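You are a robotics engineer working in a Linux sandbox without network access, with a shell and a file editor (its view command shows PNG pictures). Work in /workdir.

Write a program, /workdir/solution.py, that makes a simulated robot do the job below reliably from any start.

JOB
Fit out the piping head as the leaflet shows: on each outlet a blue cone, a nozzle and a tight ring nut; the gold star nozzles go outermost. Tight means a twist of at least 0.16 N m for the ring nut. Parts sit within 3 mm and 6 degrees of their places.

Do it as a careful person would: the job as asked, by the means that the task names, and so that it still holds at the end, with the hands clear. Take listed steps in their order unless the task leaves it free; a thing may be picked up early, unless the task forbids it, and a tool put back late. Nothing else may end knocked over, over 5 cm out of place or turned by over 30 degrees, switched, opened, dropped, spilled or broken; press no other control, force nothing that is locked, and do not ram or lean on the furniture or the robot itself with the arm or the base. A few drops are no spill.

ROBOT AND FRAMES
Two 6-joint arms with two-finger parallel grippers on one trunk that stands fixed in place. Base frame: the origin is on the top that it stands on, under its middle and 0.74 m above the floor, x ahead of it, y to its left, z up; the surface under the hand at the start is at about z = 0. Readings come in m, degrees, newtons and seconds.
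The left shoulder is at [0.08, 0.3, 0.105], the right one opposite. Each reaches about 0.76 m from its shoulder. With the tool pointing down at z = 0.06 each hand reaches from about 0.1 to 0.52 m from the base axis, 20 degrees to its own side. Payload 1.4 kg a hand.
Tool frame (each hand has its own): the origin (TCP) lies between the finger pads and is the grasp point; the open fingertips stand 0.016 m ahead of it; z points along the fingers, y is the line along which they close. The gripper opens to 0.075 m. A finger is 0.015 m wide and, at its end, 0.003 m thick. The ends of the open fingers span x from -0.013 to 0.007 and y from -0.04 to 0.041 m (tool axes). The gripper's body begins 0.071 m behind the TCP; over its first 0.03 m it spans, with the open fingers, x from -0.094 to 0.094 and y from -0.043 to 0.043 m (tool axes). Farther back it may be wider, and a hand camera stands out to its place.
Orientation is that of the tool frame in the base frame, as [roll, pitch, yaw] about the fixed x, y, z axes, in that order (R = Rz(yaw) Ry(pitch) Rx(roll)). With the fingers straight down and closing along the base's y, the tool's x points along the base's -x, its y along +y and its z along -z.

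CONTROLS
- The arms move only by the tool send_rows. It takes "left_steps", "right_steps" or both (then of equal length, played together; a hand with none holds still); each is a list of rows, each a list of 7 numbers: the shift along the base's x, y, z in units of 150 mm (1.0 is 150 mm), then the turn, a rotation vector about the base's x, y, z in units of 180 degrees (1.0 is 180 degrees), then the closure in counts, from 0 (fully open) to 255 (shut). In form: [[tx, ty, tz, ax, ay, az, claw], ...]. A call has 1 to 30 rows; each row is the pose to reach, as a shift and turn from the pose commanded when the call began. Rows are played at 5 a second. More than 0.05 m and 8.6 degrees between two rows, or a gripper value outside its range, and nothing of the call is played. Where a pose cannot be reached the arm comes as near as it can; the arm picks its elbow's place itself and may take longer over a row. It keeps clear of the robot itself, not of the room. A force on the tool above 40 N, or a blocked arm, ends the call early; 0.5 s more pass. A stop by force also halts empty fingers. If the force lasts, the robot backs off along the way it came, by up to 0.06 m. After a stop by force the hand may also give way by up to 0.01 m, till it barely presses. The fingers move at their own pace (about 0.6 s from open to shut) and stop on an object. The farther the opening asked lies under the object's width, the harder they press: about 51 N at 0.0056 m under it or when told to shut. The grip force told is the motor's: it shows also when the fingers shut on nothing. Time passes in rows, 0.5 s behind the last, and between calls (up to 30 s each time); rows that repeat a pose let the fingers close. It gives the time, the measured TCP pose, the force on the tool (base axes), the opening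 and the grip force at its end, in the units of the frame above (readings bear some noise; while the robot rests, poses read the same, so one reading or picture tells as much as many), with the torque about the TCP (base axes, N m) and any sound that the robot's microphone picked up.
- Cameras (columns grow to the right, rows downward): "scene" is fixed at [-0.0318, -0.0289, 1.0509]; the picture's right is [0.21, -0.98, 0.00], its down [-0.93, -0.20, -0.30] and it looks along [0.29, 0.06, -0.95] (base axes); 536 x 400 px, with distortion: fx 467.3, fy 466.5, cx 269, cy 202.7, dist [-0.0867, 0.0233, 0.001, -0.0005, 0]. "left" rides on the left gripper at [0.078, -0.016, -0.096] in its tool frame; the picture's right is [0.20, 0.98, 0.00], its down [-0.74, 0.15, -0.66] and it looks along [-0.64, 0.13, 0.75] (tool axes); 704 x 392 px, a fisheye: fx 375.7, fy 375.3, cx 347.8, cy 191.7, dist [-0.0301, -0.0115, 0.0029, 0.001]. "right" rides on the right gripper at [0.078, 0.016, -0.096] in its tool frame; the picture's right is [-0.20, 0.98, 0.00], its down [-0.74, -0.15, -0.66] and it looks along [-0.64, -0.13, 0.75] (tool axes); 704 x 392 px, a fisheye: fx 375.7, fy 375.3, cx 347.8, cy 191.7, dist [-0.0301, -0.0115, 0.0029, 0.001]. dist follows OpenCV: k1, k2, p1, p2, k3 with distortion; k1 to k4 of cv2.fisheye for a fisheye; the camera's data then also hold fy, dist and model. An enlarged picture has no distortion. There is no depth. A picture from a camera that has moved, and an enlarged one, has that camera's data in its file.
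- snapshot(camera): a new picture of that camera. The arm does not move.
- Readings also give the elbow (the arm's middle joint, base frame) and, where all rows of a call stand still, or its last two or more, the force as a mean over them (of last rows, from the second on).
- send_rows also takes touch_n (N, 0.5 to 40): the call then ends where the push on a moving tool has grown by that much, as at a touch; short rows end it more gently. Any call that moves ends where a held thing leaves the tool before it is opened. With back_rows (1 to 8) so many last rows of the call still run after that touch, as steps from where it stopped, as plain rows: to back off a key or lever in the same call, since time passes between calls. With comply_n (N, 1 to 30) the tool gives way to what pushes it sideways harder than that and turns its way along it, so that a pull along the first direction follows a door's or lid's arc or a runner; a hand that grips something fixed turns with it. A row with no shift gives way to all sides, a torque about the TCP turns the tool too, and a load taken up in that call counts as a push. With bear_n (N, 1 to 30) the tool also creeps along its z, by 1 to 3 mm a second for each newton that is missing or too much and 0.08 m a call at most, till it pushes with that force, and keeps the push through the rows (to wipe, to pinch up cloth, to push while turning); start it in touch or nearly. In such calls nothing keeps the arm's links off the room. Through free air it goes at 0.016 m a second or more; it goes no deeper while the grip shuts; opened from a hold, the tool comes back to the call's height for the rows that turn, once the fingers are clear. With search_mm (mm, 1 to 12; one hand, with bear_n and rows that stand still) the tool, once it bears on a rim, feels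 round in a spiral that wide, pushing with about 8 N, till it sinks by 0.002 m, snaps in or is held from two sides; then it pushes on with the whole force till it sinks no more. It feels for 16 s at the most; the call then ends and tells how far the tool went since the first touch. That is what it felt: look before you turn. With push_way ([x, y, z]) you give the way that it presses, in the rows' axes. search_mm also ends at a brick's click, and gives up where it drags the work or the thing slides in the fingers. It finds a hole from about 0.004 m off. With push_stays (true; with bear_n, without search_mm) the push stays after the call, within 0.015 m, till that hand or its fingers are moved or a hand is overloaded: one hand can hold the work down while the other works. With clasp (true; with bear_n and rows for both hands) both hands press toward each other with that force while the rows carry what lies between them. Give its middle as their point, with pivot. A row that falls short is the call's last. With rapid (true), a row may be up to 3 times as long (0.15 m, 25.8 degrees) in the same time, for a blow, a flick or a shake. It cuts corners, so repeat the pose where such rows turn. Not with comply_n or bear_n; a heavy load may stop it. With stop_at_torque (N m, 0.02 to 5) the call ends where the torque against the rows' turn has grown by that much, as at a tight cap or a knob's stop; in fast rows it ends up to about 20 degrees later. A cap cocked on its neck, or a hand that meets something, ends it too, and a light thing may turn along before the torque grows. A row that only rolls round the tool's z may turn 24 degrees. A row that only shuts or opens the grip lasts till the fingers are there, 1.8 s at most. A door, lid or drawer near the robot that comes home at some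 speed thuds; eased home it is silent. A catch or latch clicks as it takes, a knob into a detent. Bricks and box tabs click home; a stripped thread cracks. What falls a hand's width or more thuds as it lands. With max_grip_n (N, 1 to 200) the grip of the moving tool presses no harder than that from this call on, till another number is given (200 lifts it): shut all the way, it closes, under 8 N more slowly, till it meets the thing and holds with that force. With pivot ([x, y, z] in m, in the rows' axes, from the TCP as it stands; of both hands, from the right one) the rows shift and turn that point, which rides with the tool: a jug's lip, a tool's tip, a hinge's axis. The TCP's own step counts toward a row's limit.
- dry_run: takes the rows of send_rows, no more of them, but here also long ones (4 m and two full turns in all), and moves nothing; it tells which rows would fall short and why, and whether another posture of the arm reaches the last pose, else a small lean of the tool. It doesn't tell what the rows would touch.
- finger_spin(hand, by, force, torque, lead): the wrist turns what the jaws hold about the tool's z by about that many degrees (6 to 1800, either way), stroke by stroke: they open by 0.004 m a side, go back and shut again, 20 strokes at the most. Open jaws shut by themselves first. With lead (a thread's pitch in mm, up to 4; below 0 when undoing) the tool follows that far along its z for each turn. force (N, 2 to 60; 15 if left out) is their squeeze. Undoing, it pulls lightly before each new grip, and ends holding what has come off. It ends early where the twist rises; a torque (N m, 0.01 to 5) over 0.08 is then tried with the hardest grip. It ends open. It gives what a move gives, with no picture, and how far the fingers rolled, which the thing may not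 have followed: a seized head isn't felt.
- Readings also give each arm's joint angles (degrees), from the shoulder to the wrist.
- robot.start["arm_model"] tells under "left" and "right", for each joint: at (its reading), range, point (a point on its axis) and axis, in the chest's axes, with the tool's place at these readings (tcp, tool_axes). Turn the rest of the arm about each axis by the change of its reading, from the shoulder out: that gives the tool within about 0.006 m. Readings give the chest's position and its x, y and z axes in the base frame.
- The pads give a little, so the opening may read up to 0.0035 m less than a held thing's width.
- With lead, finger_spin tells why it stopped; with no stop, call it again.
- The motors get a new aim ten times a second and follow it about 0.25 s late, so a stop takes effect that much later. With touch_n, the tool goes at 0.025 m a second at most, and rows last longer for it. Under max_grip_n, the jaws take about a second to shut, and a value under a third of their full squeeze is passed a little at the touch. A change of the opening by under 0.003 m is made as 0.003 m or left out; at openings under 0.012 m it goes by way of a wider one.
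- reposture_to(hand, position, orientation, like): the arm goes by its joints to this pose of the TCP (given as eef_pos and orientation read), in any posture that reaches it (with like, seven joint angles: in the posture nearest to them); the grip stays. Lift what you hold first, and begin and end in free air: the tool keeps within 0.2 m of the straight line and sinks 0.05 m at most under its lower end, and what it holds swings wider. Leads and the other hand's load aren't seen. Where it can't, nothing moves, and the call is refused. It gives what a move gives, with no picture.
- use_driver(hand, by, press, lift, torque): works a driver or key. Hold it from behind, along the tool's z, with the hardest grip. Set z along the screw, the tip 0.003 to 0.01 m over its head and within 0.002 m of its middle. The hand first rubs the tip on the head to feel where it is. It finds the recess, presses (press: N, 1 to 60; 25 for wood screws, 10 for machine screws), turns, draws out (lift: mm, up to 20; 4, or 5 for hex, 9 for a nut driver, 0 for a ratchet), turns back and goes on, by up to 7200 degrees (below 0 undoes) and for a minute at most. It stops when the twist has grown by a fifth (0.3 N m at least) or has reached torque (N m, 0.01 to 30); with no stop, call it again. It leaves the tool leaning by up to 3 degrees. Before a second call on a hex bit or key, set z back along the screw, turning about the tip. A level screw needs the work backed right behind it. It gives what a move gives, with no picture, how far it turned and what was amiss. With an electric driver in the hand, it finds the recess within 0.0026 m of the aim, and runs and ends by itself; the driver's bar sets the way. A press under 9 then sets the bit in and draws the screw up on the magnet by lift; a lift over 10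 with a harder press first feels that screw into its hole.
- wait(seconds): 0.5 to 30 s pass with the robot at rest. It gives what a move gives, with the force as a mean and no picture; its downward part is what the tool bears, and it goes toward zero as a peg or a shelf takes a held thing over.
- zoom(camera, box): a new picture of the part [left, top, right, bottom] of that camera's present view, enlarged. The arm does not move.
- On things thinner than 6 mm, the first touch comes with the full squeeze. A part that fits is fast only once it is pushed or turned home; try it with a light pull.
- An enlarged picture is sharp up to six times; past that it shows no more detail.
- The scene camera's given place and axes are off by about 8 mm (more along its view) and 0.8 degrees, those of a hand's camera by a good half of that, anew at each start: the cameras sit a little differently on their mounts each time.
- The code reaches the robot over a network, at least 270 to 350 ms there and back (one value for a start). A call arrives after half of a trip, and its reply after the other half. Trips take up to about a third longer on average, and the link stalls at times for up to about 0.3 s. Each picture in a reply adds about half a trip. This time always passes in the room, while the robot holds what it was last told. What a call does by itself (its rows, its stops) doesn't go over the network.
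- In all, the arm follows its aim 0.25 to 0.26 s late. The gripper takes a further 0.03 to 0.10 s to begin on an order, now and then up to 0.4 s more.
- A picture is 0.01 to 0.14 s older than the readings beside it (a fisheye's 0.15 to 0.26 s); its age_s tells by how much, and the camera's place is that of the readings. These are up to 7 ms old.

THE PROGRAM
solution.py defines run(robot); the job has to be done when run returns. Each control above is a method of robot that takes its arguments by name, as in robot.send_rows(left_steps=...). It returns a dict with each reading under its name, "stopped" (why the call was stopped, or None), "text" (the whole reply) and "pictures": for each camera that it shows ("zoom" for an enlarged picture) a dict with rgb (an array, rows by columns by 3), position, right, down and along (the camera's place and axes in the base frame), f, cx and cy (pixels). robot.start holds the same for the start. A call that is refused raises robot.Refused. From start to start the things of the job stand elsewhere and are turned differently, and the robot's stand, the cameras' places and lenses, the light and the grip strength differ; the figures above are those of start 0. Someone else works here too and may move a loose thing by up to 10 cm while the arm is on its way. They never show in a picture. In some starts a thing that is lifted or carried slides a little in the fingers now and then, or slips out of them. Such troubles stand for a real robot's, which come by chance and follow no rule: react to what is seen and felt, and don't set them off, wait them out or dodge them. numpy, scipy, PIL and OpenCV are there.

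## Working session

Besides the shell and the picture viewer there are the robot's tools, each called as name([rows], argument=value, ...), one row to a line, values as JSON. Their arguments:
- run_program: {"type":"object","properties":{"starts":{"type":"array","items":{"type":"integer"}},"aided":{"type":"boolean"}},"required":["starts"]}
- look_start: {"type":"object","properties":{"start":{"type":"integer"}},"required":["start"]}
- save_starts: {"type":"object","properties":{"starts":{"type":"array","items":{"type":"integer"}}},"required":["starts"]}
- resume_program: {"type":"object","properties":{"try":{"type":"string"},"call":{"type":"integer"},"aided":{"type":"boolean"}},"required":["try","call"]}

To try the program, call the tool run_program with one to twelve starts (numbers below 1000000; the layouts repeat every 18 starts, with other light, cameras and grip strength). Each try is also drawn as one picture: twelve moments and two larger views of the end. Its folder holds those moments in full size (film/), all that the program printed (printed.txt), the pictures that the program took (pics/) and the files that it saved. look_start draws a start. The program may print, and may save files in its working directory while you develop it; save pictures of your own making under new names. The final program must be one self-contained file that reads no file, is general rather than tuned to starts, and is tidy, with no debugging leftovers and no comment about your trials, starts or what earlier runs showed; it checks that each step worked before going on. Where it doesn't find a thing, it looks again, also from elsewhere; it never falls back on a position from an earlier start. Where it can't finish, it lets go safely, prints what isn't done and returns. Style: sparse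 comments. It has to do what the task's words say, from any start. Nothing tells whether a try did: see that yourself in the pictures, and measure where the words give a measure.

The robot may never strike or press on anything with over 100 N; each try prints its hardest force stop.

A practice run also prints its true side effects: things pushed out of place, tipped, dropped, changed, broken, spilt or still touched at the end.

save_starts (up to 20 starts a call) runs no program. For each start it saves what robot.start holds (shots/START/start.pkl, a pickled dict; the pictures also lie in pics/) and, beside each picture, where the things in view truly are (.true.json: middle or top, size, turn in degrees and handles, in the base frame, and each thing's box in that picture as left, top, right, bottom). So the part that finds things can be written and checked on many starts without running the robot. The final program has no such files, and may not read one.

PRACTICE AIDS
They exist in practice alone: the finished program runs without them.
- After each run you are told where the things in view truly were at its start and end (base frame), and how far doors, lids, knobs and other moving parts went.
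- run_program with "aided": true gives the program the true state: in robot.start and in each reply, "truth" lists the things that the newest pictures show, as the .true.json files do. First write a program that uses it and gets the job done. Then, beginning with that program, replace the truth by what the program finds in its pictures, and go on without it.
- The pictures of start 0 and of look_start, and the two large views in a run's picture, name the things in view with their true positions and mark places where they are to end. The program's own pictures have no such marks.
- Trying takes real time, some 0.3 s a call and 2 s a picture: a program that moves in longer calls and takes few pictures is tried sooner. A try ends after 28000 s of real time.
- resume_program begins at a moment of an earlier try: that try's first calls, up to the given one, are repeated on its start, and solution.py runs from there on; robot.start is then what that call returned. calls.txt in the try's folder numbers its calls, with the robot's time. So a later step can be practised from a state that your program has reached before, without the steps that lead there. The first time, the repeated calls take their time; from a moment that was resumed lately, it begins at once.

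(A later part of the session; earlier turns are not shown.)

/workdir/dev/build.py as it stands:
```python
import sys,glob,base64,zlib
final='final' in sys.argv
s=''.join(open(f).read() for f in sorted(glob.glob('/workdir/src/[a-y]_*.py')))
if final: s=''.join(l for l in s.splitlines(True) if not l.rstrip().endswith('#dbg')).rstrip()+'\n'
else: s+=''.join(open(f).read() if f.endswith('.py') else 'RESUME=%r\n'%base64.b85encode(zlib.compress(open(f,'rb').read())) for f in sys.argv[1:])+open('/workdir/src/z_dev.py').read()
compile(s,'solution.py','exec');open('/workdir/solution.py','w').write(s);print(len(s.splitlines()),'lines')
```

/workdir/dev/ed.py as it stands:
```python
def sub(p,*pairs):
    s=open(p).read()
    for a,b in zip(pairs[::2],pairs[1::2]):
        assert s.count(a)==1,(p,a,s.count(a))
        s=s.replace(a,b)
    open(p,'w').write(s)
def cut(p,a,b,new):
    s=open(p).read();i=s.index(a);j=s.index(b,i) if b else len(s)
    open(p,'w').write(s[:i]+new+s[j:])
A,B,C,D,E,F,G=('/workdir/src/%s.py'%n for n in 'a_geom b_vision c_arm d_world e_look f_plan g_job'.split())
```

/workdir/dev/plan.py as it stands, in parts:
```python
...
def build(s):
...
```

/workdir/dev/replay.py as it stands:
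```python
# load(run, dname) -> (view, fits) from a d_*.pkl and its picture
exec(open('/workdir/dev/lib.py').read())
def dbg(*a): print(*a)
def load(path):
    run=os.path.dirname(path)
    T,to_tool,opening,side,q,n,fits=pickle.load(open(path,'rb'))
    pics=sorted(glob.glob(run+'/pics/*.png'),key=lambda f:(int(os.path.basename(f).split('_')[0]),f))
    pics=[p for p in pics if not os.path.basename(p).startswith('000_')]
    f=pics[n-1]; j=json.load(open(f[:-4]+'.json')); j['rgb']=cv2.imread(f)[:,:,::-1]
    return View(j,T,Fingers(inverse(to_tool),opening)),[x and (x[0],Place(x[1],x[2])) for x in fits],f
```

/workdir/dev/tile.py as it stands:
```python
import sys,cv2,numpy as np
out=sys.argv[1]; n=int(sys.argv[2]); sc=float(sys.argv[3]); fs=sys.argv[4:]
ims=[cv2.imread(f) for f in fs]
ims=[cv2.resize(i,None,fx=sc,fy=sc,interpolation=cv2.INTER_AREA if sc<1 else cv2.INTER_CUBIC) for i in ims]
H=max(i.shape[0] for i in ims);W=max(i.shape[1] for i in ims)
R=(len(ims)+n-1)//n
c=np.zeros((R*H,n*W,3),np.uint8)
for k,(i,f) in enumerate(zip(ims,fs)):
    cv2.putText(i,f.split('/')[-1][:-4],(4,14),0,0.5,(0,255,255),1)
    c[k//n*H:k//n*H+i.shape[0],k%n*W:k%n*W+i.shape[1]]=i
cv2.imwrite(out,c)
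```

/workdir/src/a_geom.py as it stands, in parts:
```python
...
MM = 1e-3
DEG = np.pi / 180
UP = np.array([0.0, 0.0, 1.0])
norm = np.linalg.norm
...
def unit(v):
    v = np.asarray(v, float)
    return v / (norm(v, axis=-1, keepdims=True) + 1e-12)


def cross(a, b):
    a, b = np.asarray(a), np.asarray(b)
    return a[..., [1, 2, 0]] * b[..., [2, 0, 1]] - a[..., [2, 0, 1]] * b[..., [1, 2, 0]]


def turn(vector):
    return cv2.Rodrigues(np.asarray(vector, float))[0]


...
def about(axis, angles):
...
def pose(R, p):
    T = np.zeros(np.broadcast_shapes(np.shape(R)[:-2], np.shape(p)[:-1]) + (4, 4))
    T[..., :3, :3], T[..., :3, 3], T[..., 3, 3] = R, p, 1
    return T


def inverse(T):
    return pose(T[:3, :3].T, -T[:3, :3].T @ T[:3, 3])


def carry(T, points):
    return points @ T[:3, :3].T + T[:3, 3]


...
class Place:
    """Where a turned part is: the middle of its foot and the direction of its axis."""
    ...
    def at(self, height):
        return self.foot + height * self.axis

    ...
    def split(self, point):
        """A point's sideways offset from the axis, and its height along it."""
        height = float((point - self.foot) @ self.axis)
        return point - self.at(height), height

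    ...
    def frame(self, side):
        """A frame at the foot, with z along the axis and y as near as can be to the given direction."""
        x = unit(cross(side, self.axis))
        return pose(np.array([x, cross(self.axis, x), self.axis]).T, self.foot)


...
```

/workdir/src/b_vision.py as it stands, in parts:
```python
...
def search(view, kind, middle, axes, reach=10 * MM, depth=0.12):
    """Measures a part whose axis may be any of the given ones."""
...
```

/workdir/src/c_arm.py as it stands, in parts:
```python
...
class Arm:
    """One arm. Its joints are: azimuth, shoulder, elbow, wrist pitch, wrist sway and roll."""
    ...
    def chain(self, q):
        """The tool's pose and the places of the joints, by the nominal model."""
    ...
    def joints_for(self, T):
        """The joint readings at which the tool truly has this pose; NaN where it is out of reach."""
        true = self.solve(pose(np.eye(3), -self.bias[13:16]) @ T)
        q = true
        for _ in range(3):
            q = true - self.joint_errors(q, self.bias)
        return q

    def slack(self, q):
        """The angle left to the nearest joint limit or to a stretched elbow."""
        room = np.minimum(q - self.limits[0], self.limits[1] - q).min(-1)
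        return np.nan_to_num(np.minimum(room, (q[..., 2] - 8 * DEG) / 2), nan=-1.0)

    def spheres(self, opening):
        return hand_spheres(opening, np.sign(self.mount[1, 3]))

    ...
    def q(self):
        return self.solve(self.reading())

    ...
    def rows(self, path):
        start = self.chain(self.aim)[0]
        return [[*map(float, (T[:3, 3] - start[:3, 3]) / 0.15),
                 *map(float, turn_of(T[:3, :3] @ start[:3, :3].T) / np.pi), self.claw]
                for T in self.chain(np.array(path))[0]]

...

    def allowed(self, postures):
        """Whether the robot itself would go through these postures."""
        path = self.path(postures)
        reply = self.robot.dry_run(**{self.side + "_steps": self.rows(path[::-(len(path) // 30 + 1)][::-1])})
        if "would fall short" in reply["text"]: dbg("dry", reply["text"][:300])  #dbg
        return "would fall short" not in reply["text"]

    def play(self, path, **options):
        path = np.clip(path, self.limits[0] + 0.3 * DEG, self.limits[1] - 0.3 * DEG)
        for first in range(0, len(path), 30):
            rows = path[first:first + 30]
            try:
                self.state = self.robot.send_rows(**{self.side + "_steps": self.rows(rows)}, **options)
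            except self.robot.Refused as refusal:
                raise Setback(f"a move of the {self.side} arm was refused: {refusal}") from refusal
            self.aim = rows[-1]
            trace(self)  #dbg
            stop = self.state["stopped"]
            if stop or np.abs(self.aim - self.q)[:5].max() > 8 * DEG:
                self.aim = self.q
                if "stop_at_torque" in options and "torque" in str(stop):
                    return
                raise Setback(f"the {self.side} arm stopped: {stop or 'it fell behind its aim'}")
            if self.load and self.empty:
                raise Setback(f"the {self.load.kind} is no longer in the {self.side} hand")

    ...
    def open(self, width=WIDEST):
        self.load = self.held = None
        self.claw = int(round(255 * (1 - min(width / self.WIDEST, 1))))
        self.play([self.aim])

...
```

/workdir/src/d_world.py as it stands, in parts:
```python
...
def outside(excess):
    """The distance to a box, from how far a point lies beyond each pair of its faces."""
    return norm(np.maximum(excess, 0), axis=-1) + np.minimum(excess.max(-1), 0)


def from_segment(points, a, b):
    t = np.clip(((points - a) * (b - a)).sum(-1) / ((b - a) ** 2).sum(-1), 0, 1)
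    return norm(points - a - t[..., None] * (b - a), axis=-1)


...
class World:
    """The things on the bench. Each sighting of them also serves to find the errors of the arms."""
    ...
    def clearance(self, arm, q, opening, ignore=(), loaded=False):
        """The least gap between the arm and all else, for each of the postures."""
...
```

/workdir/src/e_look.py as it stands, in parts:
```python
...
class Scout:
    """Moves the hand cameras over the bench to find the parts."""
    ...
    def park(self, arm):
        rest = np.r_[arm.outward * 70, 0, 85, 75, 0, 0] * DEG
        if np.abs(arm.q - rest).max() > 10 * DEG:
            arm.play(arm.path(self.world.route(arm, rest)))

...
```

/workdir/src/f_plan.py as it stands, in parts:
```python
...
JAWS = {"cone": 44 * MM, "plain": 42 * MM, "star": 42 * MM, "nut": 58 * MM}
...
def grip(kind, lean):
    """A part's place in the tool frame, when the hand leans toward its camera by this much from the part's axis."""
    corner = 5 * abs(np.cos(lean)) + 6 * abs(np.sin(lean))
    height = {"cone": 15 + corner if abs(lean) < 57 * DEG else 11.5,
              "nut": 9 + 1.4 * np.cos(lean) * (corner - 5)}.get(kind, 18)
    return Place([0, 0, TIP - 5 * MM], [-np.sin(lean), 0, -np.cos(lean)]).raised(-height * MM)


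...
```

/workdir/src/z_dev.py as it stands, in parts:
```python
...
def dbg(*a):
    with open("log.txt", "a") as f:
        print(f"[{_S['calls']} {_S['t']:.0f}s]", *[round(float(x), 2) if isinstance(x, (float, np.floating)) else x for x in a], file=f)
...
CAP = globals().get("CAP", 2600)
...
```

```bash
cd /workdir && cat > dev/ck.py <<'E'
# F = ck('runs/X/ck_NNNN.pkl')
exec(open('/workdir/dev/replay.py').read())
import io
class _Rb:
    def dry_run(**k): return {'text':''}
def ck(path):
    class U(pickle.Unpickler):
        def persistent_load(s,k): return _Rb if k=='robot' else np.zeros(k,np.uint8) if isinstance(k,tuple) else globals()[k]
    return U(open(path,'rb')).load()[1]
E
cat > /tmp/t.py <<'E'
exec(open('/workdir/dev/ck.py').read())
np.set_printoptions(precision=0,linewidth=250,formatter={'float':lambda x:f'{x:3.0f}'})
for path,idx in (('runs/011_start6/ck_0500.pkl',[2]),(sorted(glob.glob('runs/011_start17/ck_*.pkl'))[-1],[1,2,3])):
  F=ck(path);W=F.world
  for o in W.outlets:o.filled=2
  for i in idx:
    o=W.outlets[i];print(path,i,o.place.foot/MM)
    for arm in F.arms:
      place=Place(o.place.at(-6*MM),W.head[:3,2])
      frames=place.frame(cross(UP,place.axis)+[0,1e-6,0])@pose(about(2,-np.arange(0,360,10)*DEG),0*UP)
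      for lean in (12,):
        T=frames@inverse(grip('nut',lean*DEG).frame([0,1.,0]));q=arm.joints_for(T)
        k=np.argsort(q[:,5]);q=q[k]
        ok=np.abs(q[:,5])<125*DEG;q=q[ok]
        print(arm.side,lean);print(' roll ',q[:,5]/DEG);print(' slack',arm.slack(q)/DEG);print(' joint',np.minimum(q-arm.limits[0],arm.limits[1]-q).argmin(1)*1.);print(' clear',W.clearance(arm,np.nan_to_num(q),JAWS['nut'],[o])/MM)
print(arm.limits/DEG, arm.base, arm.links/MM, arm.wrist/MM)
E
python3 /tmp/t.py
```

```text
runs/011_start6/ck_0500.pkl 2 [182 -25  63]
left 12
 roll  [-120 -109 -99 -88 -78 -67 -57 -47 -37 -27 -17  -7   2  12  21  31  41  50  60  70  80  90 100 110 120]
 slack [ -2   9  17  19  21  24  26  28  29  31  31  32  32  32  31  31  29  28  26  24  22  19  17   8  -2]
 joint [  5   5   3   3   3   3   3   3   3   3   3   3   3   3   3   3   3   3   3   3   3   3   3   5   5]
 clear [  6  11  11  11  11   8   0  -0   5   7  11  11  11  11  11  11   9   5   6  11  11  11  11  11  11]
right 12
 roll  [-121 -111 -101 -91 -81 -71 -61 -51 -42 -32 -22 -13  -3   6  16  26  36  46  56  66  77  87  97 108 118]
 slack [ -3   7  17  26  28  30  32  34  36  37  38  38  38  38  38  37  35  34  32  30  28  25  21  10  -0]
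 joint [  5   5   5   3   3   3   3   3   3   3   3   3   3   3   3   3   3   3   3   3   3   3   5   5   5]
 clear [ 11  11  11   8   5   7  11  11  11  11  11  11   9   5   6  11  11  11   2  -1   5   8   5   7  11]
runs/011_start17/ck_3648.pkl 1 [172 -170  59]
left 12
 roll  [-125 -114 -103 -92 -81 -71 -60 -49 -39 -29 -19  -9   1  10  20  29  39  49  58  68  77  87  97 106 116]
 slack [ -7  -3   0   3   6   9  12  13  13  14  14  14  14  14  14  14  13  13  13  11   8   5   3   0  -2]
 joint [  5   3   3   3   3   3   3   3   3   3   3   3   3   3   3   3   3   3   3   3   3   3   3   3   3]
 clear [ -5   2  10  10  10  10  10   9   4   4   8  10  10  10  10  10  10   5   4   7   9   9   9   9   9]
right 12
 roll  [-117 -107 -97 -87 -77 -68 -58 -49 -40 -30 -21 -12  -2   7  17  26  36  46  56  67  77  88  99 110 120]
 slack [  1  11  21  24  26  28  30  31  33  34  35  35  35  35  35  34  33  32  30  28  26  24  19   8  -2]
 joint [  5   5   5   3   3   3   3   3   3   3   3   3   2   2   3   3   3   3   3   3   3   3   5   5   5]
 clear [ 10  10  10  10   7   6  10  10  10  10  -7 -20 -26 -22 -10   6  10  10  10  10  10   9   4   4   8]
runs/011_start17/ck_3648.pkl 2 [172 -239  58]
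left 12
 roll  [-115 -104 -93 -83 -72 -61 -51 -40 -30 -20 -10  -0   9  19  29  38  48  57  67  76  86  96 106 115 125]
 slack [-57 -57 -57 -57 -57 -57 -57 -57 -57 -57 -57 -57 -57 -57 -57 -57 -57 -57 -57 -57 -57 -57 -57 -57 -57]
 joint [  1   1   1   1   1   1   1   1   1   1   1   1   1   1   1   1   1   1   1   1   1   1   1   1   1]
 clear [ 50  50  50  50  50  50  50  50  50  50  50  50  50  50  50  50  50  50  50  50  50  50  50  50  50]
right 12
 roll  [-116 -106 -96 -86 -76 -67 -57 -48 -39 -29 -20 -11  -2   7  16  26  35  45  55  65  75  86  97 107 118]
 slack [  2  12  16  17  19  21  22  24  25  26  27  27  28  28  27  27  26  24  23  21  19  18  16  11  -0]
 joint [  5   5   3   3   3   3   3   3   3   3   3   3   3   3   3   3   3   3   3   3   3   3   3   5   5]
 clear [-26 -18 -13 -10  -7 -10 -10  -7  -3  -4 -23 -42 -53 -38 -24 -11   4   4  -2  -7 -10 -10  -9  -9 -12]
runs/011_start17/ck_3648.pkl 3 [170 -309  58]
left 12
 roll  [-116 -105 -95 -84 -73 -62 -52 -41 -31 -21 -11  -1   8  18  28  37  47  56  66  76  85  95 105 114 124]
 slack [-57 -57 -57 -57 -57 -57 -57 -57 -57 -57 -57 -57 -57 -57 -57 -57 -57 -57 -57 -57 -57 -57 -57 -57 -57]
 joint [  1   1   1   1   1   1   1   1   1   1   1   1   1   1   1   1   1   1   1   1   1   1   1   1   1]
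 clear [ 50  50  50  50  50  50  50  50  50  50  50  50  50  50  50  50  50  50  50  50  50  50  50  50  50]
right 12
 roll  [-117 -106 -96 -86 -76 -66 -56 -46 -37 -28 -19 -10  -1   8  17  26  36  45  54  64  73  83  93 104 114 124]
 slack [  1  11  12  14  16  18  19  21  22  23  23  24  24  24  23  23  22  20  19  18  16  14  12  11   4  -6]
 joint [  5   3   3   3   3   3   3   3   3   3   3   3   3   3   3   3   3   3   3   3   3   3   3   3   5   5]
 clear [-31 -28 -26 -27 -28 -27 -23 -18 -11 -23 -41 -57 -41 -23  -5  -9 -16 -22 -26 -28 -27 -25 -27 -29 -35 -41]
[[-148 -88 -12 -74 -88 -118]
 [173 118 161 102  88 118]] [  0  -0   0] [ 20 264 252  74] [-44   0 -166]
```

```bash
cd /workdir; ls runs/011_start17 | grep -v "^d_\|^ck_"; ls runs/011_start17/film; grep -nE "SETBACK|STEP" runs/011_start17/log.txt | grep -v "451.7\|no way to grasp a star" | head -24 | cut -c1-120
```

```text
calls.txt
film
film.png
log.txt
pics
printed.txt
rec.pkl
solution.py
00_0s.png
01_101s.png
02_255s.png
03_607s.png
04_938s.png
05_1427s.png
06_1945s.png
07_2521s.png
08_3097s.png
09_3806s.png
10_4676s.png
11_5597s.png
40:[44 69s] STEP cone [ 267.9 -136.3   27. ] 0.0 to 2
75:[81 130s] STEP cone [218.6 278.6  26.6] 0.0 to 0
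106:[122 192s] STEP cone [205.8 167.2  26.6] 0.0 to 1
160:[186 282s] STEP cone [ 296.6 -272.5   26.4] 0.0 to 3
213:[229 343s] STEP plain [ 467.  -243.2   34.7] 0.0 to 2
246:[264 395s] STEP star [381.5 109.4  34.1] 0.0 to 0
280:[306 458s] STEP plain [456.8  77.9  34.2] 0.0 to 1
313:[346 516s] STEP star [329.2 -73.4  34.5] 0.0 to 3
432:[392 549s] SETBACK a star is not where it was seen
485:[446 762s] STEP nut [324.8  24.9  20.8] 0.0 to 0
577:[570 970s] STEP nut [ 459.1 -133.5   20.7] 0.0 to 1
658:[717 1218s] STEP nut [ 404.1 -362.1   21. ] 0.0 to 2
764:[838 1392s] SETBACK a nut did not come tight
855:[953 1556s] SETBACK a nut did not come tight
943:[1070 1721s] SETBACK a nut did not come tight
1034:[1183 1885s] SETBACK a nut did not come tight
1125:[1302 2055s] SETBACK a nut did not come tight
1216:[1411 2212s] SETBACK a nut did not come tight
1304:[1512 2361s] SETBACK a nut did not come tight
1395:[1616 2513s] SETBACK a nut did not come tight
1484:[1726 2672s] SETBACK a nut did not come tight
1571:[1847 2841s] SETBACK a nut did not come tight
1661:[1986 3036s] SETBACK a nut did not come tight
1751:[2100 3198s] SETBACK a nut did not come tight
```

View /workdir/runs/011_start17/film/05_1427s.png

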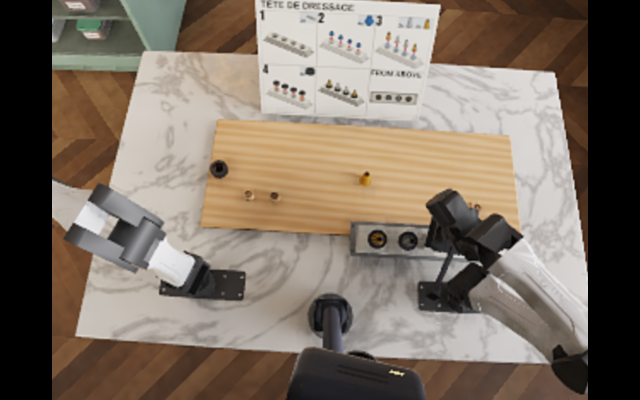

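```bash
cd /workdir
ls runs/011_start17/ck_0[0-8]*; sed -n '658,700p' runs/011_start17/log.txt | grep -v servo | cut -c1-160; grep -h "dry" runs/011_start6/log.txt | cut -c1-330 | head -3
```

```text
runs/011_start17/ck_0044.pkl
runs/011_start17/ck_0081.pkl
runs/011_start17/ck_0122.pkl
runs/011_start17/ck_0186.pkl
runs/011_start17/ck_0229.pkl
runs/011_start17/ck_0264.pkl
runs/011_start17/ck_0306.pkl
runs/011_start17/ck_0346.pkl
runs/011_start17/ck_0394.pkl
runs/011_start17/ck_0396.pkl
runs/011_start17/ck_0398.pkl
runs/011_start17/ck_0400.pkl
runs/011_start17/ck_0402.pkl
runs/011_start17/ck_0404.pkl
runs/011_start17/ck_0406.pkl
runs/011_start17/ck_0408.pkl
runs/011_start17/ck_0410.pkl
runs/011_start17/ck_0412.pkl
runs/011_start17/ck_0414.pkl
runs/011_start17/ck_0416.pkl
runs/011_start17/ck_0418.pkl
runs/011_start17/ck_0420.pkl
runs/011_start17/ck_0422.pkl
runs/011_start17/ck_0424.pkl
runs/011_start17/ck_0426.pkl
runs/011_start17/ck_0428.pkl
runs/011_start17/ck_0430.pkl
runs/011_start17/ck_0432.pkl
runs/011_start17/ck_0434.pkl
runs/011_start17/ck_0436.pkl
runs/011_start17/ck_0438.pkl
runs/011_start17/ck_0440.pkl
runs/011_start17/ck_0442.pkl
runs/011_start17/ck_0444.pkl
runs/011_start17/ck_0446.pkl
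runs/011_start17/ck_0570.pkl
runs/011_start17/ck_0717.pkl
runs/011_start17/ck_0840.pkl
[717 1218s] STEP nut [ 404.1 -362.1   21. ] 0.0 to 2
[717 1218s] plan right lean 12.0 pick 0.96 mount 1.26 detour inf [-10.7  18.5  89.4  58.7  -1.8  -1. ]
[717 1218s]   route 1 1.65 [18.1 28.7]
[718 1218s]   route 1 1.65 [18.1 28.7]
[723 1227s]   see nut 0.58 1.0 [ 404.8 -360.8   22.2] [0.7 1.2 1.2] [ 0.6  0.3 57.3]
[726 1230s]   see nut 0.58 1.0 [ 405.1 -359.8   21.9] [0.9 1.8 0.6] [ 0.4  0.4 57.3]
[736 1244s]   grip 0.56 0.93 change [ 1.7 -0.1 -0.9] 0.39 w 42.2
[736 1244s]   route 1 1.38 [40.   5.3]
[739 1251s]   grip 0.61 0.93 change [-0.  -0.   0.1] 0.05 w 42.2
[739 1251s]   under 0.68 0.53 [ 1.2 -0.1  0.9]
[739 1251s]   outlet plain 0.71 0.97 [ 170.1 -238.9   57.2] [-1.8  0.2 -1.4] [-13.9   0.   55.6]
[746 1260s]   grip 0.43 0.93 change [ 0.1  0.  -0. ] 0.14 w 42.2
[754 1271s]   pressed [-2.7 -0.3 -0.7] -0.14
[754 1271s]   stroke 0 0.0 None [-0.21, 0.02, -0.13]
[757 1274s]   nut 0.6 0.67 [ 170.1 -237.4   54.7] [1.7 1.7 1.2] [-13.9  -0.5  55.6] gap 6.98 0.74
[760 1279s]   stroke 1 6.23 None [-0.01, 0.01, 0.1]
[762 1281s]   nut 0.6 0.74 [ 170.1 -239.5   53.1] [-0.6  0.1  0.6] [-13.3   0.1  55.7] gap 6.74 0.58
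[766 1287s]   stroke 0 6.23 None [0.21, 0.0, 0.11]
[768 1288s]   nut 0.61 0.73 [ 170.7 -238.    54.6] [-0.4  0.5  0.3] [-13.8  -0.4  55.6] gap 6.9 0.71
[770 1293s]   stroke 0 6.23 None [-0.24, -0.01, -0.08]
[772 1294s]   nut 0.6 0.73 [ 170.4 -238.5   53.7] [-0.1  0.2 -0.3] [-13.5  -0.2  55.7] gap 6.86 0.67
[773 1297s]   stroke 0 6.23 None [0.04, -0.02, -0.03]
[775 1299s]   nut 0.61 0.73 [ 170.5 -238.6   53.6] [ 0.  -0.1 -0.3] [-13.5  -0.1  55.7] gap 6.83 0.65
```

```bash
cd /workdir && cat > /tmp/probe.py <<'E'

def run(robot):
    arms = [Arm(robot, s) for s in ("left", "right")]
    W = World(arms); S = Scout(W); S.park(arms[0]); arm = arms[1]
    ax = unit([-0.25, 0, 1])
    for foot in ([.172, -.17, .053], [.172, -.239, .052], [.17, -.309, .052]):
        for lean in (-6, 12, 30):
            place = Place(foot, ax)
            frames = place.frame(cross(UP, place.axis)) @ pose(about(2, -np.arange(0, 360, 10) * DEG), 0 * UP)
            q = arm.joints_for(frames @ inverse(grip("nut", lean * DEG).frame([0, 1., 0])))
            q = q[np.argsort(q[:, 5])]; q = q[arm.slack(q) > 0]
            r = robot.dry_run(right_steps=arm.rows([(arm.q + q[0]) / 2, *q]))
            dbg(foot, lean, q[:, 5] / DEG, q[len(q) // 2] / DEG, "\n", r["text"])
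E
python3 dev/build.py /tmp/probe.py
```

```text
1879 lines
```

run_program(starts=[17])

```text
start 17: the program ran to its end; ended at 5 s after 5 calls; force stops 0; side effects: none; picture: runs/012_start17/film.png
truly, at the start (base frame, m): piping head middle [0.184, -0.202, 0.035], turned -91.0 degrees; blue cone middle [0.21, 0.168, 0.027], turned -150.0 degrees; star nozzle middle [0.388, 0.113, 0.035], turned 93.0 degrees; blue cone middle [0.223, 0.279, 0.027], turned -33.0 degrees; plain nozzle middle [0.475, -0.24, 0.035], turned 92.0 degrees; blue cone middle [0.274, -0.134, 0.027], turned -111.0 degrees; plain nozzle middle [0.462, 0.082, 0.035], turned 93.0 degrees; blue cone middle [0.304, -0.271, 0.027], turned 114.0 degrees; star nozzle middle [0.336, -0.071, 0.035], turned -176.0 degrees; ring nut middle [0.343, 0.295, 0.021], turned 111.0 degrees; ring nut middle [0.33, 0.027, 0.021], turned 15.0 degrees; ring nut middle [0.465, -0.13, 0.021], turned -99.0 degrees; ring nut middle [0.411, -0.359, 0.021], turned -55.0 degrees; nozzle board middle [0.343, -0.066, 0.011], turned -90.0 degrees; piping head leaflet middle [0.616, -0.002, 0.133], turned -90.0 degrees
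truly, at the end (base frame, m): piping head middle [0.184, -0.202, 0.035], turned -91.0 degrees; blue cone middle [0.21, 0.168, 0.027], turned -150.0 degrees; star nozzle middle [0.388, 0.113, 0.035], turned 93.0 degrees; blue cone middle [0.223, 0.279, 0.027], turned -33.0 degrees; plain nozzle middle [0.475, -0.24, 0.035], turned 92.0 degrees; blue cone middle [0.274, -0.134, 0.027], turned -111.0 degrees; plain nozzle middle [0.462, 0.082, 0.035], turned 93.0 degrees; blue cone middle [0.304, -0.271, 0.027], turned 114.0 degrees; star nozzle middle [0.336, -0.071, 0.035], turned -176.0 degrees; ring nut middle [0.343, 0.295, 0.021], turned 111.0 degrees; ring nut middle [0.33, 0.027, 0.021], turned 15.0 degrees; ring nut middle [0.465, -0.13, 0.021], turned -99.0 degrees; ring nut middle [0.411, -0.359, 0.021], turned -55.0 degrees; nozzle board middle [0.343, -0.066, 0.011], turned -90.0 degrees; piping head leaflet middle [0.616, -0.002, 0.133], turned -90.0 degrees
Traceback (most recent call last):
  File "solution.py", line 1876, in run
    try: _run(_Robot(robot))
         ~~~~^^^^^^^^^^^^^^^
  File "solution.py", line 1820, in run
    r = robot.dry_run(right_steps=arm.rows([(arm.q + q[0]) / 2, *q]))
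  File "solution.py", line 1850, in call
    r = getattr(self._r, name)(**kw)
Refused: the rows must be a list of 1 to 30 entries
```

```bash
cd /workdir && cut -c1-700 runs/012_start17/log.txt | head -40
```

```text
[0 0s]   route 3 8.1 [ 8. 42.]
[2 3s] [0.172, -0.17, 0.053] -6 [-116.9 -104.6  -93.5  -83.3  -73.9  -65.   -56.5  -48.4  -40.7  -33.1  -25.8  -18.6  -11.5   -4.5    2.5    9.4   16.4   23.4   30.5   37.7   45.1   52.7   60.6   68.8   77.5   86.8   96.9  107.8] [ 61.9 -12.9 114.8  77.6  12.2   2.5] 
 right hand would fall short: row 2, 3, 4, 5 (row 2: the arm would meet the robot's body; short by 0.033 m and 70.0 degrees; another posture of the arm reaches the last pose)
[3 3s] [0.172, -0.17, 0.053] 12 [-114.5 -104.6  -94.8  -85.   -75.4  -65.8  -56.3  -46.8  -37.4  -28.1  -18.8   -9.5   -0.1    9.3   18.9   28.6   38.4   48.4   58.7   69.1   79.6   90.3  101.   111.8] [ 63.3 -33.  126.5  67.8  12.8  -0.1] 
 right hand would fall short: row 2, 3, 12, 13, 14, 15, 16, 17, 18, 19, 20, 21, 22, 23, 24, 25 (row 2: joint 6 at its end (1 is at the shoulder); short by 0.043 m and 88.0 degrees; another posture of the arm reaches the last pose)
[4 3s] [0.172, -0.17, 0.053] 30 [-116.7 -107.8  -98.1  -87.8  -76.8  -65.3  -53.3  -41.1  -28.7  -16.2   -3.5    9.4   22.8   36.5   50.7   65.1   79.4   93.1  105.8  117.5] [ 64.  -55.8 138.   60.8  12.5  -3.5] 
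 right hand would fall short: row 10, 11, 12, 13, 14, 15, 16, 17, 18, 19, 20, 21 (row 10: the arm would meet the robot's body; short by 0.001 m and 9.0 degrees; another posture of the arm reaches the last pose)
[5 3s] Traceback (most recent call last):
  File "solution.py", line 1876, in run
    try: _run(_Robot(robot))
         ~~~~^^^^^^^^^^^^^^^
  File "solution.py", line 1820, in run
    r = robot.dry_run(right_steps=arm.rows([(arm.q + q[0]) / 2, *q]))
  File "solution.py", line 1850, in call
    r = getattr(self._r, name)(**kw)
           ~~~~~~~~~~~~^^
Refused: the rows must be a list of 1 to 30 entries

[5 3s] real 4.85 cpu 0.03 pics 0
```

```bash
cd /workdir && python3 - <<'E'
exec(open('dev/ed.py').read())
cut(C,'    def allowed(self','    def play(self','''    def allowed(self, postures):
        """Whether the robot itself would go through these postures."""
        path = self.path(postures)
        rows = np.array(self.rows(path[::-(len(path) // 30 + 1)][::-1]))
        for before, row in zip(rows[:, 3:6], rows[1:, 3:6]):
            if norm(row - before) > 1:
                row -= 2 * unit(row)
        reply = self.robot.dry_run(**{self.side + "_steps": rows.tolist()})
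        self.last = reply["text"]  #dbg
        if "would fall short" in reply["text"]: dbg("dry", reply["text"][:300])  #dbg
        return "would fall short" not in reply["text"]

''')
E
cat > /tmp/probe.py <<'E'

def run(robot):
    import re, pickle
    arms = [Arm(robot, s) for s in ("left", "right")]
    W = World(arms); S = Scout(W); S.park(arms[0]); arm = arms[1]
    arm.play(arm.path([np.array([20, 10, 80, 75, 0, 0]) * DEG])); arm.open(58 * MM)
    W.from_furniture = lambda p: np.full(p.shape[:-1], 0.3)
    W.from_things = lambda p, i=(): np.full(p.shape[:-1], 0.3)
    rng = np.random.default_rng(0); out = []
    def cl(q): return W.clearance(arm, q, 58 * MM)
    t0 = _time.time()
    while len(out) < 700 and _time.time() - t0 < 500:
        own = len(out) % 3 != 2
        az = rng.uniform(-30, 90) * DEG; r = rng.uniform(0.06, 0.2)
        p = arm.base * [1, 1, 0] + [r * np.cos(az), r * np.sin(az), 0] if own else np.array([rng.uniform(0.03, 0.18), rng.uniform(-0.15, 0.08), 0])
        p[2] = rng.uniform(0.02, 0.14)
        R = turn(np.r_[rng.normal(0, 16 * DEG, 2), 0]) @ about(2, rng.uniform(0, 6.3)) @ np.diag([-1., 1, -1])
        qt = arm.joints_for(pose(R, p))
        if arm.slack(qt) < 3 * DEG or not -45 * MM < cl(qt)[0] < -25 * MM: continue
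        away = unit((p - (arm.base if own else 0)) * [1, 1, 0])
        qf = arm.joints_for(pose(R, p + 0.08 * unit(away + rng.normal(0, .3, 3))))
        if arm.slack(qf) < 3 * DEG or cl(np.linspace(arm.aim, qf, 15)).min() < 25 * MM: continue
        path = np.r_[np.linspace(arm.aim, qf, 7)[1:], np.linspace(qf, qt, 25)[1:]]
        rows = np.array(arm.rows(path))
        for before, row in zip(rows[:, 3:6], rows[1:, 3:6]):
            if norm(row - before) > 1: row -= 2 * unit(row)
        text = robot.dry_run(right_steps=rows.tolist())["text"]
        out.append((own, path, text))
    pickle.dump(out, open("probe.pkl", "wb"))
E
python3 dev/build.py /tmp/probe.py
```

```text
1900 lines
```

resume_program(try="012_start17", call=0)

```text
refused: call: 1 to 4 in that try
```

resume_program(try="012_start17", call=1)

```text
start 17: the program ran to its end; ended at 4 s after 0 calls; force stops 0; side effects: none; picture: runs/013_start17/film.png
truly, at the start (base frame, m): piping head middle [0.184, -0.202, 0.035], turned -91.0 degrees; blue cone middle [0.21, 0.168, 0.027], turned -150.0 degrees; star nozzle middle [0.388, 0.113, 0.035], turned 93.0 degrees; blue cone middle [0.223, 0.279, 0.027], turned -33.0 degrees; plain nozzle middle [0.475, -0.24, 0.035], turned 92.0 degrees; blue cone middle [0.274, -0.134, 0.027], turned -111.0 degrees; plain nozzle middle [0.462, 0.082, 0.035], turned 93.0 degrees; blue cone middle [0.304, -0.271, 0.027], turned 114.0 degrees; star nozzle middle [0.336, -0.071, 0.035], turned -176.0 degrees; ring nut middle [0.343, 0.295, 0.021], turned 111.0 degrees; ring nut middle [0.33, 0.027, 0.021], turned 15.0 degrees; ring nut middle [0.465, -0.13, 0.021], turned -99.0 degrees; ring nut middle [0.411, -0.359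, 0.021], turned -55.0 degrees; nozzle board middle [0.343, -0.066, 0.011], turned -90.0 degrees; piping head leaflet middle [0.616, -0.002, 0.133], turned -90.0 degrees
truly, at the end (base frame, m): piping head middle [0.184, -0.202, 0.035], turned -91.0 degrees; blue cone middle [0.21, 0.168, 0.027], turned -150.0 degrees; star nozzle middle [0.388, 0.113, 0.035], turned 93.0 degrees; blue cone middle [0.223, 0.279, 0.027], turned -33.0 degrees; plain nozzle middle [0.475, -0.24, 0.035], turned 92.0 degrees; blue cone middle [0.274, -0.134, 0.027], turned -111.0 degrees; plain nozzle middle [0.462, 0.082, 0.035], turned 93.0 degrees; blue cone middle [0.304, -0.271, 0.027], turned 114.0 degrees; star nozzle middle [0.336, -0.071, 0.035], turned -176.0 degrees; ring nut middle [0.343, 0.295, 0.021], turned 111.0 degrees; ring nut middle [0.33, 0.027, 0.021], turned 15.0 degrees; ring nut middle [0.465, -0.13, 0.021], turned -99.0 degrees; ring nut middle [0.411, -0.359, 0.021], turned -55.0 degrees; nozzle board middle [0.343, -0.066, 0.011], turned -90.0 degrees; piping head leaflet middle [0.616, -0.002, 0.133], turned -90.0 degrees
Traceback (most recent call last):
  File "solution.py", line 1897, in run
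    try: _run(_Robot(robot))
         ~~~~^^^^^^^^^^^^^^^
  File "solution.py", line 1817, in run
    arms = [Arm(robot, s) for s in ("left", "right")]
            ~~~^^^^^^^^^^
  File "solution.py", line 593, in __init__
    self.lens = robot.start["pictures"][side]
                ~~~~~~~~~~~~~~~~~~~~~~~^^^^^^
KeyError: 'left'
```

run_program(starts=[17], aided=true)

```text
start 17: the program ran to its end; ended at 249 s after 703 calls; force stops 0; side effects: none; picture: runs/014_start17/film.png
truly, at the start (base frame, m): piping head middle [0.184, -0.202, 0.035], turned -91.0 degrees; blue cone middle [0.21, 0.168, 0.027], turned -150.0 degrees; star nozzle middle [0.388, 0.113, 0.035], turned 93.0 degrees; blue cone middle [0.223, 0.279, 0.027], turned -33.0 degrees; plain nozzle middle [0.475, -0.24, 0.035], turned 92.0 degrees; blue cone middle [0.274, -0.134, 0.027], turned -111.0 degrees; plain nozzle middle [0.462, 0.082, 0.035], turned 93.0 degrees; blue cone middle [0.304, -0.271, 0.027], turned 114.0 degrees; star nozzle middle [0.336, -0.071, 0.035], turned -176.0 degrees; ring nut middle [0.343, 0.295, 0.021], turned 111.0 degrees; ring nut middle [0.33, 0.027, 0.021], turned 15.0 degrees; ring nut middle [0.465, -0.13, 0.021], turned -99.0 degrees; ring nut middle [0.411, -0.359, 0.021], turned -55.0 degrees; nozzle board middle [0.343, -0.066, 0.011], turned -90.0 degrees; piping head leaflet middle [0.616, -0.002, 0.133], turned -90.0 degrees
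truly, at the end (base frame, m): piping head middle [0.184, -0.202, 0.035], turned -91.0 degrees; blue cone middle [0.21, 0.168, 0.027], turned -150.0 degrees; star nozzle middle [0.388, 0.113, 0.035], turned 93.0 degrees; blue cone middle [0.223, 0.279, 0.027], turned -33.0 degrees; plain nozzle middle [0.475, -0.24, 0.035], turned 92.0 degrees; blue cone middle [0.274, -0.134, 0.027], turned -111.0 degrees; plain nozzle middle [0.462, 0.082, 0.035], turned 93.0 degrees; blue cone middle [0.304, -0.271, 0.027], turned 114.0 degrees; star nozzle middle [0.336, -0.071, 0.035], turned -176.0 degrees; ring nut middle [0.343, 0.295, 0.021], turned 111.0 degrees; ring nut middle [0.33, 0.027, 0.021], turned 15.0 degrees; ring nut middle [0.465, -0.13, 0.021], turned -99.0 degrees; ring nut middle [0.411, -0.359, 0.021], turned -55.0 degrees; nozzle board middle [0.343, -0.066, 0.011], turned -90.0 degrees; piping head leaflet middle [0.616, -0.002, 0.133], turned -90.0 degrees
```

```bash
cd /workdir && cat > dev/body.py <<'E'
exec(open('/workdir/dev/plan.py').read().split("if __name__")[0])
import re,collections
F=build(17);W=F.world;arm=F.arms[1]
out=pickle.load(open('/workdir/runs/014_start17/probe.pkl','rb'))
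FREE=[];HIT=[];why=collections.Counter()
for own,path,text in out:
    m=re.search(r'\(row (\d+): ([^;]*);',text)
    why[own,m and m[2][:50],m and int(m[1])<8]+=1
    if not m: FREE.append((own,path[-1]))
    elif 'meet' in m[2] and int(m[1])>7:
        k=int(m[1])-1;HIT.append((own,(path[k]+path[k-1])/2,m[2]))
E
cat > /tmp/t.py <<'E'
exec(open('/workdir/dev/body.py').read())
for k,v in why.items(): print(k,v)
S=arm.spheres(58*MM)
def parts(q):
    T,J=arm.chain(q);P=carry(T,S[:,:3]);r=S[:,3]
    d={'foot':from_segment(P,0*UP,.08*UP)-.065,'pole':from_segment(P,0*UP,UP)-.04,'plate':outside(np.abs(P-arm.base*[1,1,0])-[.037,.1,.01]),'post':from_segment(P,arm.base*[1,1,0],arm.base)-.04,'upper':from_segment(P,J[0],J[1])-.04,'sh':norm(P-J[0],axis=1)-.05}
    k=min(d,key=lambda k:(d[k]-r).min());i=(d[k]-r).argmin()
    return k,'body' if i<9 else ['motor','wrist','crank','cam','br1','br2'][i-9] if i<15 else 'finger',(d[k]-r)[i]/MM
for name,L in (('HIT',HIT),('FREE',FREE)):
    st={}
    for h in L:
        a,b,c=parts(h[1]);st.setdefault((a,b),[]).append(c)
    for k,v in sorted(st.items()): print(name,k,len(v),np.percentile(v,[0,10,50,90,100]).round())
E
python3 /tmp/t.py
```

```text
(True, "the arm would meet the robot's body", False) 465
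(False, None, None) 178
(False, "the arm would meet the robot's body", False) 54
(False, "the arm would meet the robot's body", True) 1
(True, "the arm would meet the robot's body", True) 2
HIT ('foot', 'finger') 48 [-36. -33. -22. -13. -11.]
HIT ('plate', 'finger') 4 [ 4.  5. 11. 17. 19.]
HIT ('pole', 'body') 1 [-37. -37. -37. -37. -37.]
HIT ('pole', 'cam') 2 [-27. -26. -23. -20. -19.]
HIT ('pole', 'finger') 3 [-29. -28. -24. -17. -15.]
HIT ('sh', 'body') 12 [-20. -17. -10.  -2.   5.]
HIT ('sh', 'cam') 37 [-12. -11.  -8.  -4.  -1.]
HIT ('sh', 'finger') 374 [-16.  -7.  -2.   3.  30.]
HIT ('upper', 'cam') 38 [-18. -13.  -7.   0.   5.]
FREE ('foot', 'body') 8 [-35. -35. -30. -23. -22.]
FREE ('foot', 'cam') 14 [-38. -35. -26. -24. -21.]
FREE ('foot', 'finger') 33 [-36. -31. -26. -23.  12.]
FREE ('foot', 'wrist') 1 [-6. -6. -6. -6. -6.]
FREE ('pole', 'body') 23 [-40. -38. -28. -23. -22.]
FREE ('pole', 'cam') 42 [-39. -35. -26. -23. -21.]
FREE ('pole', 'crank') 4 [-37. -36. -31. -26. -24.]
FREE ('pole', 'finger') 37 [-36. -32. -26. -20.   3.]
FREE ('pole', 'wrist') 16 [-33. -29. -20.  -4.  -0.]
```

```bash
cd /workdir && cat > /tmp/t.py <<'E'
exec(open('/workdir/dev/ck.py').read())
np.set_printoptions(precision=0,linewidth=250,formatter={'float':lambda x:f'{x:3.0f}'})
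F=ck('runs/011_start17/ck_0717.pkl');W=F.world
for o in W.outlets:o.filled=2
arm=F.arms[1];print(arm.bias[:13]/DEG,arm.bias[13:16]/MM)
for i in (2,3):
    o=W.outlets[i];print('OUTLET',i,o.place.foot/MM)
    place=Place(o.place.at(-6*MM),W.head[:3,2])
    frames=place.frame([0,1.,0])@pose(about(2,-np.arange(-120,121,10)*DEG),0*UP)
    for lean in (-24,-18,-12,-6,0,6):
        T=frames@inverse(grip('nut',lean*DEG).frame([0,1.,0]));q=arm.joints_for(T)
        print('lean',lean,'mid',q[12]/DEG);print(' slack',arm.slack(q)/DEG);print(' body ',W.clearance(arm,np.nan_to_num(q),52*MM,W.outlets)/MM);print(' all  ',W.clearance(arm,np.nan_to_num(q),52*MM,[o])/MM)
E
python3 /tmp/t.py
```

```text
[  0  -1   1   1   2   1  -0   1  -0  -0  -1  -0   0] [  0  -0   0]
OUTLET 2 [172 -239  59]
lean -24 mid [ 18 -13 116  85  -5  17]
 slack [ 17  17  17  16  16  16  16  15  16  16  16  16  17  17  18  18  19  19  19  18  17  15  12   8   2]
 body  [  5  11   7   1  -3  -6  -7  -5  -1   5  11  11  11  11  11  11  11   9   2  -5 -13 -24 -36 -48 -58]
 all   [-16  -7  -5  -3  -4  -8 -16  -9  -1   5  11  11  11  11  11   8  -0  -7 -16  -8 -13 -24 -36 -48 -58]
lean -18 mid [ 20 -19 118  83  -3  19]
 slack [ 18  18  18  18  18  18  18  18  18  18  19  19  19  19  20  20  20  20  20  19  17  16  13  10   5]
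 body  [  2   9  11   4  -4  -9 -12 -11  -8  -1   7  11  11  11  11  11  11   6  -0  -5 -14 -23 -38 -49 -60]
 all   [-13  -7   3   4  -4  -9 -13 -11  -8  -1   7  11  11  11  11   7   1  -8 -14  -8 -14 -23 -38 -49 -60]
lean -12 mid [ 22 -25 121  80  -1  21]
 slack [ 19  19  20  20  20  20  20  21  21  21  21  21  21  21  21  21  21  21  20  19  18  16  14  12  10]
 body  [  0   5  10   7  -3 -11 -17 -18 -15  -8   1  10  10  10  10  10   8   2  -2  -6 -14 -24 -37 -48 -53]
 all   [-12  -8   3   7  -3 -11 -17 -18 -15  -8   1  10  10  10  10   7   1  -8 -11 -10 -14 -24 -37 -48 -53]
lean -6 mid [ 25 -31 124  79   2  24]
 slack [ 19  20  21  22  22  22  23  23  23  23  23  23  23  23  23  22  22  21  20  19  18  17  15   7 -10]
 body  [ -2   2   6  10  -1 -13 -22 -26 -23 -15  -4   8  10  10  10  10   4  -1  -4  -7 -13 -24 -34 -49 -57]
 all   [ -7  -6   5  10  -1 -13 -22 -26 -23 -15  -4   8  10  10  10   9   1  -3  -7  -7 -13 -24 -34 -49 -57]
lean 0 mid [ 29 -37 127  77   5  27]
 slack [ 20  21  22  23  24  24  25  25  25  25  25  25  25  24  24  23  22  21  20  19  17  15   3 -11 -27]
 body  [ -3  -2   2   6   2 -12 -25 -34 -33 -23 -10   2  10  10  10   4  -0  -4  -5  -8 -13 -22 -32 -44 -50]
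 all   [ -3  -2   2   6   2 -12 -25 -34 -33 -23 -10   2  10  10  10   4  -0  -4  -5  -8 -13 -22 -32 -44 -50]
lean 6 mid [ 34 -44 129  76   9  31]
 slack [ 20  21  23  24  25  25  26  26  27  27  26  26  25  25  24  23  21  20  18  17  12   1 -11 -24 -37]
 body  [ -4  -4  -3   1   6 -11 -27 -40 -42 -30 -16  -4  10  10   5  -0  -4  -6  -6  -8 -12 -19 -27 -36 -40]
 all   [ -4  -4  -3   1   6 -11 -27 -40 -42 -30 -16  -4  10  10   5  -0  -4  -6  -6  -8 -12 -19 -27 -36 -40]
OUTLET 3 [170 -309  58]
lean -24 mid [ -4 -15 118  86  -2  -4]
 slack [  9  12  13  15  15  16  16  16  16  16  16  16  16  16  16  16  16  16  16  16  15  15  14  13  12]
 body  [-41 -30 -23 -17 -10  -2  -2  -8 -12 -16 -17 -17 -15 -11  -6  -0   6  11  11   7  -1  -9 -16 -22 -28]
 all   [-41 -30 -23 -17 -10  -8 -15 -10 -12 -16 -17 -17 -15 -11  -6  -0   6  11  11   7  -1  -9 -16 -22 -28]
lean -18 mid [ -4 -22 120  84  -2  -4]
 slack [  9  11  13  15  16  17  17  18  18  18  18  18  18  18  18  18  18  17  17  17  16  16  15  13  11]
 body  [-39 -31 -22 -19 -13  -7   1  -5 -12 -18 -22 -23 -21 -17 -10  -3   5  11   8   2  -6 -12 -18 -22 -30]
 all   [-39 -31 -22 -19 -13  -7 -11 -10 -12 -18 -22 -23 -21 -17 -10  -3   5  11   8   2  -6 -12 -18 -22 -30]
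lean -12 mid [ -4 -29 123  82  -2  -5]
 slack [  9  11  14  15  17  18  18  19  19  19  20  20  20  20  20  19  19  19  19  18  17  16  15  13  11]
 body  [-40 -31 -24 -20 -17 -11  -4  -1 -11 -20 -27 -30 -29 -23 -14  -5   5  10   4  -3 -10 -16 -19 -23 -30]
 all   [-40 -31 -24 -20 -17 -11 -12  -8 -11 -20 -27 -30 -29 -23 -14  -5   5  10   4  -3 -10 -16 -19 -23 -30]
lean -6 mid [ -5 -35 126  80  -3  -5]
 slack [ 10  12  14  16  17  18  19  20  20  21  21  21  21  21  21  21  21  20  20  19  18  17  15  14  12]
 body  [-42 -31 -26 -20 -19 -15 -10  -3  -8 -20 -30 -37 -36 -29 -18  -6   6   4  -3  -9 -15 -18 -20 -25 -30]
 all   [-42 -31 -26 -20 -19 -15 -10  -5  -8 -20 -30 -37 -36 -29 -18  -6   6   4  -3  -9 -15 -18 -20 -25 -30]
lean 0 mid [ -6 -43 128  79  -3  -6]
 slack [ 11  13  14  16  17  19  20  21  21  22  22  23  23  23  23  22  22  21  21  20  19  17  16  14  12]
 body  [-42 -33 -27 -22 -22 -20 -15 -10  -4 -18 -32 -44 -45 -34 -21  -6   4  -3  -9 -15 -19 -21 -21 -26 -32]
 all   [-42 -33 -27 -22 -22 -20 -15 -10  -4 -18 -32 -44 -45 -34 -21  -6   4  -3  -9 -15 -19 -21 -21 -26 -32]
lean 6 mid [ -7 -50 131  78  -4  -7]
 slack [ 10  12  13  15  17  18  19  21  22  22  23  23  23  24  23  23  22  22  21  20  18  17  15  14  12]
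 body  [-37 -31 -27 -23 -23 -23 -20 -16 -10 -14 -31 -47 -52 -38 -21  -5  -3  -9 -15 -20 -22 -22 -22 -26 -31]
 all   [-37 -31 -27 -23 -23 -23 -20 -16 -10 -14 -31 -47 -52 -38 -21  -5  -3  -9 -15 -20 -22 -22 -22 -26 -31]
```

```bash
cd /workdir && ls runs/011_*/d_*no*.jpg; python3 dev/tile.py /tmp/a.png 3 0.55 runs/011_*/d_*no*.jpg runs/011_start4/d_0197_locate.jpg runs/011_start6/d_0819_grip.jpg runs/011_start17/d_0326_grip.jpg runs/011_start9/d_0344_grip.jpg
```

```text
runs/011_start6/d_0394_nooutlet.jpg
```

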